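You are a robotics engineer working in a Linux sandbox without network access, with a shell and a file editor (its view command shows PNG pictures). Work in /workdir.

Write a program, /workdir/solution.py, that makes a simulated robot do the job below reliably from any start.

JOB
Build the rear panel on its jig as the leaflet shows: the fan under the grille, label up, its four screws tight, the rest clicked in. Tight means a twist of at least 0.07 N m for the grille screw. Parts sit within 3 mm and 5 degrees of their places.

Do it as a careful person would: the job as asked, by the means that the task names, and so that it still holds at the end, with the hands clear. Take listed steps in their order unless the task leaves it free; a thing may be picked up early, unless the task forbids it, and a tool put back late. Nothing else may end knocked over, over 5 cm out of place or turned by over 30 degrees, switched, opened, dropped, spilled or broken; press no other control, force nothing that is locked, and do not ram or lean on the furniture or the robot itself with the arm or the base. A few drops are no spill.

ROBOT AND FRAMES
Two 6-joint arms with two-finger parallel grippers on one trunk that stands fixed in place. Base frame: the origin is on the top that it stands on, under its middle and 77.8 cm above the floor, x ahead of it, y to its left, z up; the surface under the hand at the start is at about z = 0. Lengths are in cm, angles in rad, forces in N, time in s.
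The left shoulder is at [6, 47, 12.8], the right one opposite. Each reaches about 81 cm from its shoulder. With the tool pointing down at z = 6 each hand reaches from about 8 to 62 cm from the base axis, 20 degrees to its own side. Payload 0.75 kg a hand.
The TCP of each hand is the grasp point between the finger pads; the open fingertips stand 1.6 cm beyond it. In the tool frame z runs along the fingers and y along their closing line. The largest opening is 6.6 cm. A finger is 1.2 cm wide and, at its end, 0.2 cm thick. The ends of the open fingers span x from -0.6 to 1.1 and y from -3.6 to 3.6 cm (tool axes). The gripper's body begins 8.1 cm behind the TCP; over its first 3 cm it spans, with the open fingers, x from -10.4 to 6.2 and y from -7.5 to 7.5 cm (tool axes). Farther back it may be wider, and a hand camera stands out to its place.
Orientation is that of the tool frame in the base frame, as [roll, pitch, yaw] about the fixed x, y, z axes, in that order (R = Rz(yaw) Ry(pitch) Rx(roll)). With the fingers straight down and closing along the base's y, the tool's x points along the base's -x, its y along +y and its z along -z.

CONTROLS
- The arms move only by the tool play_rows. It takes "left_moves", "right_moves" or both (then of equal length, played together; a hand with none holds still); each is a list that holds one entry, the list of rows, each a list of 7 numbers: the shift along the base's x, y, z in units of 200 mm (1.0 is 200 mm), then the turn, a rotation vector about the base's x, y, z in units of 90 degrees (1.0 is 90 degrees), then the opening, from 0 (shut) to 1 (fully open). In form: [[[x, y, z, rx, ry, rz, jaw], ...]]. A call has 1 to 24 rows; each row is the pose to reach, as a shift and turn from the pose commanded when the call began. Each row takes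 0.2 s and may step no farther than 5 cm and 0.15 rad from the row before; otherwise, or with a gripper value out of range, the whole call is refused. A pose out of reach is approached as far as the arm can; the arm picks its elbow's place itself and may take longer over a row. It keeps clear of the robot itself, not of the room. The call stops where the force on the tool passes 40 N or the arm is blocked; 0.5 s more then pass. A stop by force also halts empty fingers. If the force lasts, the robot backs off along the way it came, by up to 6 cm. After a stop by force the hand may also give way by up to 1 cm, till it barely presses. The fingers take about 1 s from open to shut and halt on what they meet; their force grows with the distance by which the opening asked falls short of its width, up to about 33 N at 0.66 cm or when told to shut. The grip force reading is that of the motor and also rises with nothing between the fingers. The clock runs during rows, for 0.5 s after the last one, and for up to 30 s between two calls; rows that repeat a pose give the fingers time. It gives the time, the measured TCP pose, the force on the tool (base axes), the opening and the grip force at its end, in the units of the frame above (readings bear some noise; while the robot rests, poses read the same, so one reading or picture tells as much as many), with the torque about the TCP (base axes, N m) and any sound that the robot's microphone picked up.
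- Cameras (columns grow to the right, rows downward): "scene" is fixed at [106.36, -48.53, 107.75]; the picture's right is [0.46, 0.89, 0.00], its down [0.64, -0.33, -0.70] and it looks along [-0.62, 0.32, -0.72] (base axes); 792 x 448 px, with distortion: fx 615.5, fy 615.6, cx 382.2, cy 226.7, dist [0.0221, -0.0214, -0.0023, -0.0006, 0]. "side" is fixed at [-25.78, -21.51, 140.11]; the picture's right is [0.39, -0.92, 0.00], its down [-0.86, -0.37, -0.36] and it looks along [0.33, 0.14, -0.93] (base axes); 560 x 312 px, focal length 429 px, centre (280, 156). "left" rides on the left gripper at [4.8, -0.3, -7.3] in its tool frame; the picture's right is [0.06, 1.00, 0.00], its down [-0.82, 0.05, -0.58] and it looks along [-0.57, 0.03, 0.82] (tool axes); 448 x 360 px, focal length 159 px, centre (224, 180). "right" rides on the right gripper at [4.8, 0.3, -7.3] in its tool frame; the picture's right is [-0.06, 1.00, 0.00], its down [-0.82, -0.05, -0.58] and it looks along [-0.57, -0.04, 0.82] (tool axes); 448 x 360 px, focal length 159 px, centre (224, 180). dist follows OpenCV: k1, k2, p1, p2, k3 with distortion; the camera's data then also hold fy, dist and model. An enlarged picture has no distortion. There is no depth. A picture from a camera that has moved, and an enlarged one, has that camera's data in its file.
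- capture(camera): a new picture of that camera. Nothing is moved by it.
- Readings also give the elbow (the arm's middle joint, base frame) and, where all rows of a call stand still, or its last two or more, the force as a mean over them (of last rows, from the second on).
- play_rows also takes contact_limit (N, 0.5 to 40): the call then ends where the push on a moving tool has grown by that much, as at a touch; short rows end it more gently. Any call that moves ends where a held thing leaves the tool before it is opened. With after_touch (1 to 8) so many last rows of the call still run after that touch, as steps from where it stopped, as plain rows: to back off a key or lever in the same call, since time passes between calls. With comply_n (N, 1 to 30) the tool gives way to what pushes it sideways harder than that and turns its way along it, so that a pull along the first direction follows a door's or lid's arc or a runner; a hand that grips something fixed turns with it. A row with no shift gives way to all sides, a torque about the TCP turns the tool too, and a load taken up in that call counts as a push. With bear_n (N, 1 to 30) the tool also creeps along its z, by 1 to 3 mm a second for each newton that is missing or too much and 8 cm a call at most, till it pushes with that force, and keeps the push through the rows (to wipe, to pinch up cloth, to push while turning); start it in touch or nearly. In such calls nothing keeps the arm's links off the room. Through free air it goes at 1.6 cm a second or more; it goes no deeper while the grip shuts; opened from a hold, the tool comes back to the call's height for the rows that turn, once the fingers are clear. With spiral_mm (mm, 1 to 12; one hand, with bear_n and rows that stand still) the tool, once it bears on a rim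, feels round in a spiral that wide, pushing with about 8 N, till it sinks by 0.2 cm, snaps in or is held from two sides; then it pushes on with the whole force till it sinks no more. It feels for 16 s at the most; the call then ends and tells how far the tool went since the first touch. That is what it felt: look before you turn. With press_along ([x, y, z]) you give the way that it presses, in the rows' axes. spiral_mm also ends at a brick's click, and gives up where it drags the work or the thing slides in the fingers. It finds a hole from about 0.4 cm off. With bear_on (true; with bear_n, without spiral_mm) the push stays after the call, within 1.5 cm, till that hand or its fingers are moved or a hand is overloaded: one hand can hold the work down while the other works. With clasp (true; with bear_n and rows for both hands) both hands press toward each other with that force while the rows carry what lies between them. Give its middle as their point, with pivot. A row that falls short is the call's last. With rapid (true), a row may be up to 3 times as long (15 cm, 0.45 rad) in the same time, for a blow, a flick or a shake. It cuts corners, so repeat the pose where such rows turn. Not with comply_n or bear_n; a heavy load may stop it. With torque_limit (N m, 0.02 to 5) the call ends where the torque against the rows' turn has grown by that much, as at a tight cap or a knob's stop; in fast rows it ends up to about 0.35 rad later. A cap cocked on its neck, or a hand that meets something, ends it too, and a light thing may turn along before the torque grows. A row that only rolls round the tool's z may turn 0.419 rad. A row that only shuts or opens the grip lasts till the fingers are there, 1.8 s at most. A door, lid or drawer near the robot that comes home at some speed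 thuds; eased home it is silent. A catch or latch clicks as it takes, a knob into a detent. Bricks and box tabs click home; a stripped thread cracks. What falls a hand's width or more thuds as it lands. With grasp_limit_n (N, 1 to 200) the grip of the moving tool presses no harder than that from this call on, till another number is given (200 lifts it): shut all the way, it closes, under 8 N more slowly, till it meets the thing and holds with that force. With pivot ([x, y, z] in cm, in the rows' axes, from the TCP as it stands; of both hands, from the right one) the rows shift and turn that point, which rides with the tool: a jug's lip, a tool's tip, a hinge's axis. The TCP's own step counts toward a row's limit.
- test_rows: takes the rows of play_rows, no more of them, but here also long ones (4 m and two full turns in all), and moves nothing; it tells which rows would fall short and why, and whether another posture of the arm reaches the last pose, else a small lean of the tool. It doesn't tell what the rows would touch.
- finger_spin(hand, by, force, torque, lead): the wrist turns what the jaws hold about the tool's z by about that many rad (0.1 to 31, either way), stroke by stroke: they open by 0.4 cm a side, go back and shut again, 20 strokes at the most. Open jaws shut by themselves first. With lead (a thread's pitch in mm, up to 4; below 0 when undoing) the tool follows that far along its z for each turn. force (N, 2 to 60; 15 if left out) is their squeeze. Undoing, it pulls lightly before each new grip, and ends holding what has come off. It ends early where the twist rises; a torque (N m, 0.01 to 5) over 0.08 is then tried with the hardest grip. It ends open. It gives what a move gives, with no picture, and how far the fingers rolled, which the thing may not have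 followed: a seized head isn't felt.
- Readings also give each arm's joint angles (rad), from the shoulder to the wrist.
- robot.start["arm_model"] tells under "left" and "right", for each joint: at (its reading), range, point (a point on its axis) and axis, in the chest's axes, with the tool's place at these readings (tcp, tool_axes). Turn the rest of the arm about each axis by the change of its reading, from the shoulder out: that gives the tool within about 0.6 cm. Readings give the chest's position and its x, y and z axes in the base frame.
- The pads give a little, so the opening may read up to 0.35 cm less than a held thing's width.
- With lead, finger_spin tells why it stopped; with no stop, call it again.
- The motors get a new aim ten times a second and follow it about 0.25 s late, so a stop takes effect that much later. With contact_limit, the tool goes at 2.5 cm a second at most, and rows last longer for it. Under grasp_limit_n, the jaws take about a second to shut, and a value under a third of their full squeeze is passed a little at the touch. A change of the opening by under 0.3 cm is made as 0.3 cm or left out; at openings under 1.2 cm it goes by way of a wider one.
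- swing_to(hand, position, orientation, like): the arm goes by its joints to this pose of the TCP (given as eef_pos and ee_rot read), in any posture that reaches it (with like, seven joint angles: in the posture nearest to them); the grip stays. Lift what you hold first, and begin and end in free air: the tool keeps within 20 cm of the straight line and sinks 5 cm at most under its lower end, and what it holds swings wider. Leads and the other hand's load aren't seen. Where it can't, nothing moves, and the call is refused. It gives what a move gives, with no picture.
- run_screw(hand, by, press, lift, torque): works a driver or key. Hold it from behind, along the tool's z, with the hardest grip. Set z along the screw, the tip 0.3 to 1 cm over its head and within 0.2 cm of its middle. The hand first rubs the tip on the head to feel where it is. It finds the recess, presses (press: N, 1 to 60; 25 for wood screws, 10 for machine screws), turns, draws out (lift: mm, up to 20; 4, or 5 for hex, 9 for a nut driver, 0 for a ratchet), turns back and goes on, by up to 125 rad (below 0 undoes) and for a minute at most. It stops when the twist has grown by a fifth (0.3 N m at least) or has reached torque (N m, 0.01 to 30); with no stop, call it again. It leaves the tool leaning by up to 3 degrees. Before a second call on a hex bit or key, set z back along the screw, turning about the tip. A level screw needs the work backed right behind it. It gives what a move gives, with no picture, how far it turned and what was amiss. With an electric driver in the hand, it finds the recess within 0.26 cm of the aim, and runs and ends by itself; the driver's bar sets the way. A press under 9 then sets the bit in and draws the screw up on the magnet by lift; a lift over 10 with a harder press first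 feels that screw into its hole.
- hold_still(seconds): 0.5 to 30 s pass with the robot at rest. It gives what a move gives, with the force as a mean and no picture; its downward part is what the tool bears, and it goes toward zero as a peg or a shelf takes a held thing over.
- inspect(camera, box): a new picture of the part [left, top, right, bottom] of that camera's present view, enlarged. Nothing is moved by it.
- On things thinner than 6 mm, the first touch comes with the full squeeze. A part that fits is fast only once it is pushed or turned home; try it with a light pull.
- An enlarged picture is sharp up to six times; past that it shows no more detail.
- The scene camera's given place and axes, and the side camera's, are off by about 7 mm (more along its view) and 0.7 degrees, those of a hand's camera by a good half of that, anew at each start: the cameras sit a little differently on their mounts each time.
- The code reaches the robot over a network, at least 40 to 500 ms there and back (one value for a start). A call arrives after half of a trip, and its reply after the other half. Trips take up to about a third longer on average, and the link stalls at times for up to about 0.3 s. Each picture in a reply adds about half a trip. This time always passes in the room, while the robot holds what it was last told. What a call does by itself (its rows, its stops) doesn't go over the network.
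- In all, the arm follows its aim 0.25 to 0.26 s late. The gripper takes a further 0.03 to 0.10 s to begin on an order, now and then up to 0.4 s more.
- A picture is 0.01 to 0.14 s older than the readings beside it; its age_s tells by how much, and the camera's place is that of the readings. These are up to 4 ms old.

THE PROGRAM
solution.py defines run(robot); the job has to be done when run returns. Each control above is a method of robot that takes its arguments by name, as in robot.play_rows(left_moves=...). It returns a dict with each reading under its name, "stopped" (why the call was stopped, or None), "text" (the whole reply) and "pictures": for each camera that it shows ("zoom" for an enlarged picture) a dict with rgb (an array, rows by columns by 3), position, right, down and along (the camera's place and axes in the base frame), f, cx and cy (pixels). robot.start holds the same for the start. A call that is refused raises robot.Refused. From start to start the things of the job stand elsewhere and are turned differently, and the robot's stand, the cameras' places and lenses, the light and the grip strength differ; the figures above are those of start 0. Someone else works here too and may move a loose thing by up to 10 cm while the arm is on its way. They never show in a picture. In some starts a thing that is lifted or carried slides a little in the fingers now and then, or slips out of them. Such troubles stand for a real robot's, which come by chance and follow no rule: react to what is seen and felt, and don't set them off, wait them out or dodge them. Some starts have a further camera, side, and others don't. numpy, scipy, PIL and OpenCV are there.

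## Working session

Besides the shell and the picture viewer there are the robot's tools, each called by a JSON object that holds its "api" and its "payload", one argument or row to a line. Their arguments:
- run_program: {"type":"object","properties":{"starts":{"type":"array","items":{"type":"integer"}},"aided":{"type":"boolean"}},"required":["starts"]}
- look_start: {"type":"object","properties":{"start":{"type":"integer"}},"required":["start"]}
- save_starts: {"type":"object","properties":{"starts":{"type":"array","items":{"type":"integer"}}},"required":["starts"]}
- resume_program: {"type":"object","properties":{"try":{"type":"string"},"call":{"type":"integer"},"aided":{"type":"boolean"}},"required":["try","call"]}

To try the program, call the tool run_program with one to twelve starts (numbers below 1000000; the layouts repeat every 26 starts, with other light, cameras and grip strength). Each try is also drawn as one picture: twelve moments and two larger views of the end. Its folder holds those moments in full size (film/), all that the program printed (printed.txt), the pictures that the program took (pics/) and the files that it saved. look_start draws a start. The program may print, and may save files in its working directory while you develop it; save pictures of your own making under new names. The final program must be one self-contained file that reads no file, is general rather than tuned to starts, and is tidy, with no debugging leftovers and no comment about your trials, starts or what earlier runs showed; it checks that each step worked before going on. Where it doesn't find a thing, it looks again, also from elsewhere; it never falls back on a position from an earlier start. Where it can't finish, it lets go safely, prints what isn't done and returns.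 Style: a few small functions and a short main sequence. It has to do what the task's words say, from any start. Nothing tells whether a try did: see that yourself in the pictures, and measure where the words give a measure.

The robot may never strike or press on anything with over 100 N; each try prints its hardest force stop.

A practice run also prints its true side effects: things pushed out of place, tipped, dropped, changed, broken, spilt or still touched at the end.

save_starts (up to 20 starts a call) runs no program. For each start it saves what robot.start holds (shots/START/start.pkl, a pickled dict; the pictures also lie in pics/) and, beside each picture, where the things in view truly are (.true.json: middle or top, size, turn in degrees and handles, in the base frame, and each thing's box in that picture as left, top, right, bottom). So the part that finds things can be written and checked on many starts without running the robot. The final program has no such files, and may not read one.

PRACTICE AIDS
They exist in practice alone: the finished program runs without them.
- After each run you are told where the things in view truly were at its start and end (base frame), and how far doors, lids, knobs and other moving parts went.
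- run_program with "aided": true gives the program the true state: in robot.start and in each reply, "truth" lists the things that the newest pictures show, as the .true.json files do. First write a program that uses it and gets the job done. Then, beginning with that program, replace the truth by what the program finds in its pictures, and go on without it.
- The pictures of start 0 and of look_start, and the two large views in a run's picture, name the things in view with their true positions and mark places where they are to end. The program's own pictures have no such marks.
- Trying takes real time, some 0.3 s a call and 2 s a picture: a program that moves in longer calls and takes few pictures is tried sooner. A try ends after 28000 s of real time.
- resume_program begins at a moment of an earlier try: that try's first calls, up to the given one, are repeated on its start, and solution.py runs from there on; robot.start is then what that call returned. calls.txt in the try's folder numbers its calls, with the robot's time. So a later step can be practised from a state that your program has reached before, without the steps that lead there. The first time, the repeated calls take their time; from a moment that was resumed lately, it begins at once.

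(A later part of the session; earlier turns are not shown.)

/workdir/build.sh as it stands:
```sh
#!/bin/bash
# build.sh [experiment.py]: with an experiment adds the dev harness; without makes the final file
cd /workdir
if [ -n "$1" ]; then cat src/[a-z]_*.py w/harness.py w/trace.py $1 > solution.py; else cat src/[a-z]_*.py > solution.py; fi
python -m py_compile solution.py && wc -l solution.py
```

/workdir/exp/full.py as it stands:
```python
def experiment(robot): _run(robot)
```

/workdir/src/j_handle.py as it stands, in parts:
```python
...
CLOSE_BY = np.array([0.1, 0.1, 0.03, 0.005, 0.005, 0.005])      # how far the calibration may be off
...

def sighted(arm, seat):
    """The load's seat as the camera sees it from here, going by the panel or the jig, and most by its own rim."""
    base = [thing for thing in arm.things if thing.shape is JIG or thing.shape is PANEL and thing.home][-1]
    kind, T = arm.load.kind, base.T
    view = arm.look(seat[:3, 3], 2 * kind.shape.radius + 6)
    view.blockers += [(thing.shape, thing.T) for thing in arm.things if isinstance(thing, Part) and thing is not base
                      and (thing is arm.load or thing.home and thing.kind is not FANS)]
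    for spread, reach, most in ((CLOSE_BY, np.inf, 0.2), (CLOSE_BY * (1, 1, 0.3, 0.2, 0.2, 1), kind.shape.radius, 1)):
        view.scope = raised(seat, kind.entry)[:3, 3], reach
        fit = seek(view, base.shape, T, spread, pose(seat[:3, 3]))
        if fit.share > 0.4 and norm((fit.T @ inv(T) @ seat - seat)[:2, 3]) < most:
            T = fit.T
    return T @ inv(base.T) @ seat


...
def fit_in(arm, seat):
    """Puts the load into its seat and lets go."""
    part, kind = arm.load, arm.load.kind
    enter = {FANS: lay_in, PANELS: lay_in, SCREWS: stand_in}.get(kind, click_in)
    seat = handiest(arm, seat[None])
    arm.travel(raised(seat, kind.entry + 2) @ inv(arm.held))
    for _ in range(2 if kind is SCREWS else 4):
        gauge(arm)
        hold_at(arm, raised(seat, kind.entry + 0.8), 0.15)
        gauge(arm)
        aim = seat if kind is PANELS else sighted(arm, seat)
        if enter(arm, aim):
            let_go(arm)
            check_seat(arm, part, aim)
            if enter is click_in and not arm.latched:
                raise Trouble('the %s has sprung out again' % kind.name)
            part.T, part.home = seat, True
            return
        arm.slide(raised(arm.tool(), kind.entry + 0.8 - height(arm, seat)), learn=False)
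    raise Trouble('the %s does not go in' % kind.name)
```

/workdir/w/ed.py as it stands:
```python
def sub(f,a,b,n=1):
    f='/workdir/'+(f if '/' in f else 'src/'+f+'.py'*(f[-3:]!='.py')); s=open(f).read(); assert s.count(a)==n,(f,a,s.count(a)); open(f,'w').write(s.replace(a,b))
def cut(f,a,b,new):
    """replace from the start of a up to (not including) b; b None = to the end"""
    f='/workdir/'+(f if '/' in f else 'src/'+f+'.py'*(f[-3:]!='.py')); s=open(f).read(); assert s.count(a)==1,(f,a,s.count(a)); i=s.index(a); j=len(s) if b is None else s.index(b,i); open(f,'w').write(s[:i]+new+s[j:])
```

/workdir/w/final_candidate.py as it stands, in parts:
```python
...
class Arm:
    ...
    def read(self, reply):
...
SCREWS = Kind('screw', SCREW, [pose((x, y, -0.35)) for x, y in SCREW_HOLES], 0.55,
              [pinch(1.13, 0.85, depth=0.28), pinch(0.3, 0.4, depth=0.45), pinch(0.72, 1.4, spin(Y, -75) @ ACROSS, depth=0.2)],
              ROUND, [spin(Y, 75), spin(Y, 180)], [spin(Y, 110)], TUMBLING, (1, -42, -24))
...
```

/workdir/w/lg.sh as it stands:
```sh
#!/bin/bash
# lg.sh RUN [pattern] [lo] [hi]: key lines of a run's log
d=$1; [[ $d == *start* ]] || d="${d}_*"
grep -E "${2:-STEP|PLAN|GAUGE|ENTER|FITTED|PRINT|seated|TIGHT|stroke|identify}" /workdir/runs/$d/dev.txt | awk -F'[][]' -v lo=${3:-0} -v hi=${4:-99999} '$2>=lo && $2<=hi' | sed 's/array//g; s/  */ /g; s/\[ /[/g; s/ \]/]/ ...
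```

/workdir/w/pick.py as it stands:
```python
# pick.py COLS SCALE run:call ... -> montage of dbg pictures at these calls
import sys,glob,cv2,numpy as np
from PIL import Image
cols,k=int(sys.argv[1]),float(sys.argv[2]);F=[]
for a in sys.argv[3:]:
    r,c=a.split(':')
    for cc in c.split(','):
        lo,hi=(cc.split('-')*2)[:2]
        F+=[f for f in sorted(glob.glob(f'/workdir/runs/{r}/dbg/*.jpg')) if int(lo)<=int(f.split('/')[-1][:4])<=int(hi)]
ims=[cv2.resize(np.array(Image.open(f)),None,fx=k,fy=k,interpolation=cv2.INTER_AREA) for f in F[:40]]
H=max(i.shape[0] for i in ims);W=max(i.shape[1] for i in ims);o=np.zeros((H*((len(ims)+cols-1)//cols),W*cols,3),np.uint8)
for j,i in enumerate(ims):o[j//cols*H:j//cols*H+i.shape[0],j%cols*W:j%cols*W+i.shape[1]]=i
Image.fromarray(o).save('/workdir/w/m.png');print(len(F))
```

```bash
cd /workdir; cat w/c.sh; W=170 w/lg.sh 085_start98 "STEP|PLAN|GAUGE|ENTER|FITTED|SEATED|PRINT" 1030 1100; w/c.sh 085_start98 1049 1060 | cut -c1-190; W=150 w/lg.sh 085_start99 "STEP|PLAN|ENTER|FITTED|SEATED|PRINT" 1470 1590; grep -h "force" runs/085_start103/dev.txt | grep -v bear_n | cut -c1-250 | head
```

```text
#!/bin/bash
# c.sh RUN lo hi : compact call log
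W=400 /workdir/w/lg.sh $1 "play_rows|PLAN|GAUGE|PRINT|ENTER|identify|SEATED|${4:-zzz}" $2 $3 | sed "s/\(left\|right\) {'[a-z]*': \([0-9]*\).*} t [0-9.]*/\2/; s/change.*vs nominal//; s/the commanded pose is now.*//; s/([a-z]* hand)//; s/stopped in row/stop/; s/, /,/g; s/(the readings.*//; s/area.*//" | cut -c1-${W:-120}
[1030] ENTER click_in True [0.03 -0.06 -0.04 -0.69 -0.23 0.04] [-0.1, 2.8, -4.6] True
[1033] SEATED inlet [0.02 -0.02 -0.05 0.09 -0.15 0.06] ([23.8, 12.0, 3.1], -90.0, 0)
[1033] FITTED inlet [23.55 12.04 3.15] ([23.8, 12.0, 3.1], -90.0, 0)
[1033] STEP fit port blank 1
[1033] PLAN port blank left from [41.3 25.2 0.9] to [23.6 -4.2 3.1] z 1.00 final True lean 0 0 w 0.56 0.2 s
[1042] GAUGE port blank change [-0.01 0.01 0.01 0.16 -0.49 0.03] vs nominal [0.08 0.01 -0.03 -0.52 -0.16 0.03] w 0.49 depth 9.76
[1044] GAUGE port blank change [0.01 -0.01 -0.03 -0.31 -0.54 0.07] vs nominal [0.07 0.01 0. -1.06 -0.47 -0.04] w 0.49 depth 9.79
[1049] GAUGE port blank change [0.01 0. -0.01 0.14 -0.35 0.09] vs nominal [0.07 0.02 0.01 -1.41 -0.33 -0.13] w 0.49 depth 9.79
[1060] PRINT fit port blank 1: the left hand does not get to its place
[1060] STEP clear the jig
[1070] STEP fit port blank 1
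[1070] PLAN port blank left from [10. 10.1 0.8] to [23.6 -4.2 3.1] z 1.00 final True lean 0 0 w 0.56 0.2 s
[1084] GAUGE port blank change [0.04 -0.07 -0. -0.3 -0.92 -0.3] vs nominal [0.01 0.01 -0.02 -0.8 -0.28 0.03] w 0.49 depth 9.80
[1086] GAUGE port blank change [0.01 -0.01 -0.03 -0.16 -0.57 0.17] vs nominal [0. 0.02 0.01 -1.37 -0.45 -0.15] w 0.49 depth 9.83
[1089] GAUGE port blank change [-0.01 -0.25 0.03 -1.01 -0.14 -0.25] vs nominal [-0.25 0.01 -0.02 -1.51 -1.46 0.12] w 0.49 depth 9.95
[1049] GAUGE port blank  [0.07 0.02 0.01 -1.41 -0.33 -0.13] w 0.49 depth 9.79
[1051] 3 [23.38,-5.27,6.49] F [0.3,-2.9,3.2] w 0.49 32.8 
[1052] 3 [23.42,-5.36,6.53] F [-3.7,10.0,-2.0] w 0.49 33.0 
[1053] 3 [23.46,-5.41,6.54] F [1.9,-3.3,0.8] w 0.49 33.1 
[1054] 3 [23.44,-5.32,6.27] F [2.8,-8.3,2.2] w 0.49 33.0 
[1055] 3 [23.42,-5.3,6.43] F [-3.4,8.1,-3.0] w 0.49 32.7 
[1056] 3 [23.44,-5.43,6.59] F [-3.2,10.2,-2.0] w 0.49 32.9 
[1057] 3 [23.43,-5.44,6.6] F [-1.0,2.9,-0.3] w 0.49 33.0 
[1058] 3 [23.43,-5.47,6.59] F [1.5,-6.1,1.5] w 0.49 32.6 
[1059] 3 [23.4,-5.39,6.4] F [2.9,-7.1,1.3] w 0.49 33.0 
[1060] 3 [23.65,-5.58,7.04] F [-4.2,12.5,-1.6] w 0.49 33.1 
[1060] PRINT fit port blank 1: the left hand does not get to its place
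[1477] ENTER click_in False [-0.03 0.08 0.18 -1.1 0.88 -0.22] [0.2, -0.9, 2.0] False
[1498] ENTER click_in False [0.1 0.06 0.23 0.36 -1.46 -0.08] [-1.7, -3.8, -3.3] False
[1519] ENTER click_in False [0.71 -0.8 0.45 2.92 -1.95 -0.28] [-0.8, -1.3, -0.6] False
[1539] ENTER click_in False [0.12 0.06 0.25 -0.25 -1.84 -0.36] [1.9, 1.3, 2.2] False
[1540] PRINT fit slot blank 4: the slot blank does not go in
[1540] STEP clear the jig
[1548] STEP fit slot blank 4
[1548] PLAN slot blank right from [40. -16. 0.7] to [25.4 -17.4 3.1] z 1.00 final True lean 0 0 w 0.47 0.2 s
[1578] ENTER click_in True [-0.25 -0.01 -0.13 -1.94 -0.07 -0.04] [-0.8, -0.9, -4.2] True
[1581] SEATED slot blank [0.04 0.01 0.01 -0.56 -0.92 -0.12] ([25.8, -17.0, 4.0], 90.0, 0)
[1581] FITTED slot blank [25.42 -17.39 3.97] ([25.8, -17.0, 4.0], 90.0, 0)
[1587] PRINT The rear panel is built.
[1587] PRINT real 1613 s, 1587 calls
[753] play_rows left {'left_moves': 3} t 1301.5 [23.02, 12.84, 5.66] F [0.9, -2.1, -0.1] w 0.99 0.0 stopped in row 2 (left hand): the force on the tool passed its limit at 40 N (the readings are from after the stop); the commanded pose is now the mea
```

```bash
cd /workdir; W=150 w/c.sh 085_start99 1455 1500 "fit panel|fit slot"; python w/pick.py 5 0.62 085_start99:1455-1541
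```

```text
[1455] 3 [9.66,-7.91,2.67] F [0.8,3.1,-4.7] w 1.52 0.1 
[1456] 3 [9.61,-7.94,2.7] F [-0.3,-2.3,0.1] w 0.38 33.1 
[1457] 4 [9.69,-8.05,5.6] F [-0.3,0.2,-6.4] w 0.38 32.8 
[1458] fit slot_blank share 0.83 moved [-0. -0.04 0.08 -0.88 -0.6 -0.1] at [9.95 -9.88 2.96]
[1458] GAUGE slot blank  [-0.02 -0.03 -0.1 0.82 0.55 0.21] w 0.38 depth 9.81
[1459] 24 [26.36,-16.2,13.42] F [5.1,8.1,-0.9] w 0.38 33.0 
[1460] 3 [26.36,-16.05,8.34] F [1.0,0.4,3.3] w 0.38 33.0 
[1461] fit slot_blank share 0.76 moved [-0.01 0. 0.01 -0.25 -0.08 0.17] at [25.45 -17.38 5.67]
[1461] GAUGE slot blank  [-0.02 -0.02 -0.1 0.93 0.42 0.07] w 0.38 depth 9.80
[1462] 3 [26.27,-16.0,7.07] F [0.9,-0.2,3.8] w 0.38 33.0 
[1463] fit slot_blank share 0.70 moved [-0. -0. 0.01 -0.28 0.04 0.03] at [25.38 -17.36 4.42]
[1463] GAUGE slot blank  [-0.02 -0.02 -0.11 1.05 0.44 0.04] w 0.38 depth 9.79
[1464] fit panel share 0.65 moved [-0.28 -0.06 -0.01 -0. 0.01 0.05] at [25.29 -2.45 3.49]
[1464] fit panel share 0.96 moved [-0. -0.06 0. 0. 0. 0.01] at [25.57 -2.45 3.5]
[1465] 3 [26.29,-16.09,6.7] F [2.6,2.9,0.6] w 0.38 32.8 
[1466] 3 [26.36,-15.96,6.64] F [-1.6,-2.0,2.7] w 0.38 33.0 
[1467] 3 [26.26,-16.12,6.63] F [-1.1,-1.6,-2.8] w 0.38 32.9 
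[1468] 3 [26.32,-16.02,6.67] F [0.2,0.6,-0.7] w 0.38 33.1 
[1469] 3 [26.28,-16.05,6.62] F [-1.7,-3.7,0.9] w 0.38 33.0 
[1470] 3 [26.3,-15.93,5.93] F [1.4,2.7,5.0] w 0.38 33.6 stop 3 : it sank and bears again,or is held from two sides; 
[1472] 4 [26.29,-15.93,5.92] F [0.9,2.0,12.4] w 0.38 33.3 
[1473] 2 [26.29,-15.94,5.91] F [0.2,2.9,17.1] w 0.38 33.4 
[1474] 2 [26.28,-15.94,5.9] F [1.6,3.0,23.9] w 0.38 33.1 
[1475] 2 [26.28,-15.93,5.9] F [0.6,0.6,24.8] w 0.38 33.3 
[1476] 2 [26.27,-15.93,5.89] F [1.1,3.5,33.7] w 0.38 33.9 
[1477] 2 [26.31,-15.96,5.92] F [0.2,-0.9,2.0] w 0.38 33.0 
[1477] ENTER click_in False [-0.03 0.08 0.18 -1.1 0.88 -0.22] [0.2,-0.9,2.0] False
[1478] 3 [26.24,-15.95,7.21] F [-0.1,0.7,-5.6] w 0.38 33.2 
[1479] fit slot_blank share 0.77 moved [0.12 -0.01 0.18 -0.17 -7.14 0.48] at [25.42 -17.33 4.76]
[1479] GAUGE slot blank  [-0.11 -0.03 -0.17 1.35 -4.18 -0.38] w 0.38 depth 9.76
[1480] 3 [26.55,-16.16,7.03] F [-5.2,-7.6,-0.9] w 0.38 32.8 
[1481] fit slot_blank share 0.74 moved [-0. 0.01 0.02 0.59 0.02 0.15] at [25.51 -17.34 4.59]
[1481] GAUGE slot blank  [-0.11 -0.02 -0.19 0.45 -4.16 -0.58] w 0.38 depth 9.75
[1482] fit panel share 0.62 moved [-0.27 -0.06 -0.01 0. 0.05 0.07] at [25.3 -2.46 3.49]
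[1482] fit panel share 0.86 moved [-0. -0.06 0. 0. 0. 0.01] at [25.56 -2.46 3.5]
[1483] 3 [26.53,-16.08,6.56] F [-2.2,-4.5,0.9] w 0.38 33.1 
[1484] 3 [26.44,-16.24,6.29] F [-1.7,-3.1,0.8] w 0.38 33.0 
[1485] 3 [26.51,-16.2,6.41] F [4.2,5.0,-2.8] w 0.38 32.6 
[1486] 3 [26.44,-16.14,6.42] F [-0.6,0.1,-1.1] w 0.38 32.8 
[1487] 3 [26.44,-16.15,6.44] F [-0.5,-1.1,-2.5] w 0.38 32.9 
[1488] 3 [26.55,-16.23,6.41] F [-0.6,-2.2,2.9] w 0.38 33.3 
[1489] 3 [26.53,-16.26,6.41] F [0.7,-0.3,-1.2] w 0.38 33.3 
[1490] 3 [26.48,-16.19,6.43] F [-0.8,-1.4,-2.9] w 0.38 32.5 
[1491] 3 [26.47,-16.09,5.81] F [7.9,5.0,11.7] w 0.38 33.2 the right tool went since the first touch: [-0.21,-0.28,-0.25]
[1493] 4 [26.46,-16.1,5.8] F [1.0,3.3,19.4] w 0.38 33.1 
[1494] 2 [26.46,-16.1,5.8] F [-2.0,-0.8,17.6] w 0.38 33.4 
[1495] 2 [26.45,-16.08,5.8] F [1.6,2.5,28.9] w 0.4 33.5 
[1496] 2 [26.44,-16.08,5.8] F [-1.6,2.9,27.7] w 0.38 33.0 
[1497] 2 [26.44,-16.08,5.79] F [-0.7,1.7,31.1] w 0.38 33.2 
[1498] 2 [26.47,-16.1,5.83] F [-1.7,-3.8,-3.3] w 0.38 33.4 
[1498] ENTER click_in False [0.1 0.06 0.23 0.36 -1.46 -0.08] [-1.7,-3.8,-3.3] False
[1499] 3 [26.42,-16.11,7.03] F [-0.4,-0.6,-6.0] w 0.38 32.4 
[1500] fit slot_blank share 0.77 moved [0. -0. -0.14 -0.27 2.68 -0.24] at [25.45 -17.38 4.41]
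[1500] GAUGE slot blank  [-0.16 -0.02 -0.23 0.82 -6.66 -0.39] w 0.38 depth 9.73
17
```

View /workdir/w/m.png

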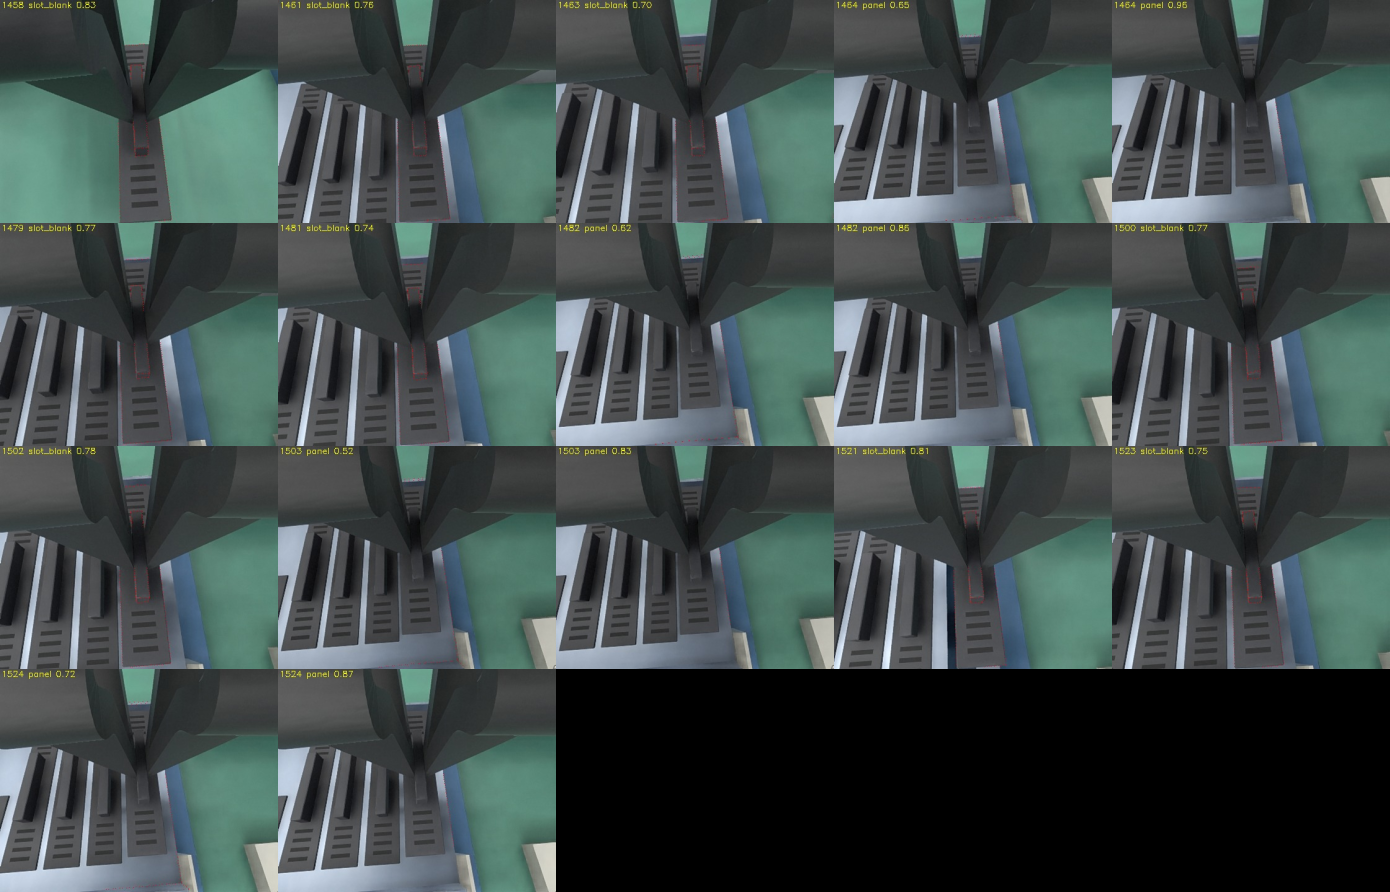

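```bash
cd /workdir; python - <<'E'
exec(open('/workdir/w/ed.py').read())
sub('j_handle','''def sighted(arm, seat):
    """The load's seat as the camera sees it from here, going by the panel or the jig, and most by its own rim."""
''','''def sighted(arm, seat, leeway):
    """The load's seat as the camera sees it from here: by the panel or the jig, within leeway, then by its own rim."""
''')
sub('j_handle','((CLOSE_BY, np.inf, 0.2), ','((CLOSE_BY, np.inf, leeway), ')
sub('j_handle','    for _ in range(2 if kind is SCREWS else 4):','    for leeway in (0.2, 0.45) * (1 if kind is SCREWS else 2):')
sub('j_handle','sighted(arm, seat)\n','sighted(arm, seat, leeway)\n')
E
grep -n "sighted" src/*.py w/trace.py; W=150 w/c.sh 085_start103 742 760; ./build.sh exp/full.py
```

```text
src/j_handle.py:171:def sighted(arm, seat, leeway):
src/j_handle.py:280:        aim = seat if kind is PANELS else sighted(arm, seat, leeway)
[742] 3 [22.69,12.8,5.63] F [-1.5,3.2,0.8] w 1.67 0.1 
[743] 2 [22.72,12.8,5.65] F [0.3,-0.9,3.9] w 0.74 33.1 
[744] 20 [22.72,12.79,5.63] F [1.1,-3.8,0.2] w 0.74 32.5 
[745] 3 [22.68,12.79,5.64] F [-0.9,3.1,-1.5] w 1.75 0.0 
[746] 14 [22.66,12.7,5.7] F [1.4,-2.5,-0.1] w 1.75 0.0 
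[747] 3 [22.71,13.09,5.83] F [2.7,-7.7,-1.0] w 1.75 0.0 
[748] 3 [22.85,13.03,5.97] F [0.7,0.4,-5.3] w 1.75 0.0 
[749] 3 [22.82,13.08,5.58] F [-2.4,3.9,1.3] w 1.75 0.1 
[750] 3 [22.74,13.07,5.56] F [1.2,-3.2,14.4] w 0.8 33.2 
[751] 12 [22.98,12.87,5.57] F [1.7,-4.9,6.3] w 0.78 33.5 
[752] 1 [22.99,12.87,5.61] F [-1.8,5.9,-4.0] w 0.8 33.2 
[753] 3 [23.02,12.84,5.66] F [0.9,-2.1,-0.1] w 0.99 0.0 stop 2 : the force on the tool passed its limit at 40 N 
[755] 4 [23.09,12.82,5.72] F [-0.9,2.0,-2.0] w 1.67 0.1 
[756] 3 [22.86,12.93,6.0] F [3.0,-7.8,-1.9] w 1.67 0.1 
[757] 3 [22.83,13.05,5.99] F [0.6,-2.1,-1.4] w 1.67 0.0 
[758] 3 [22.8,13.12,5.65] F [-2.5,3.2,1.6] w 1.67 0.0 
[759] 2 [22.77,13.11,5.65] F [1.1,-0.9,-0.4] w 0.72 32.6 
[760] 12 [23.25,13.09,5.7] F [5.5,-2.7,-0.1] w 0.74 33.1 
1975 solution.py
```

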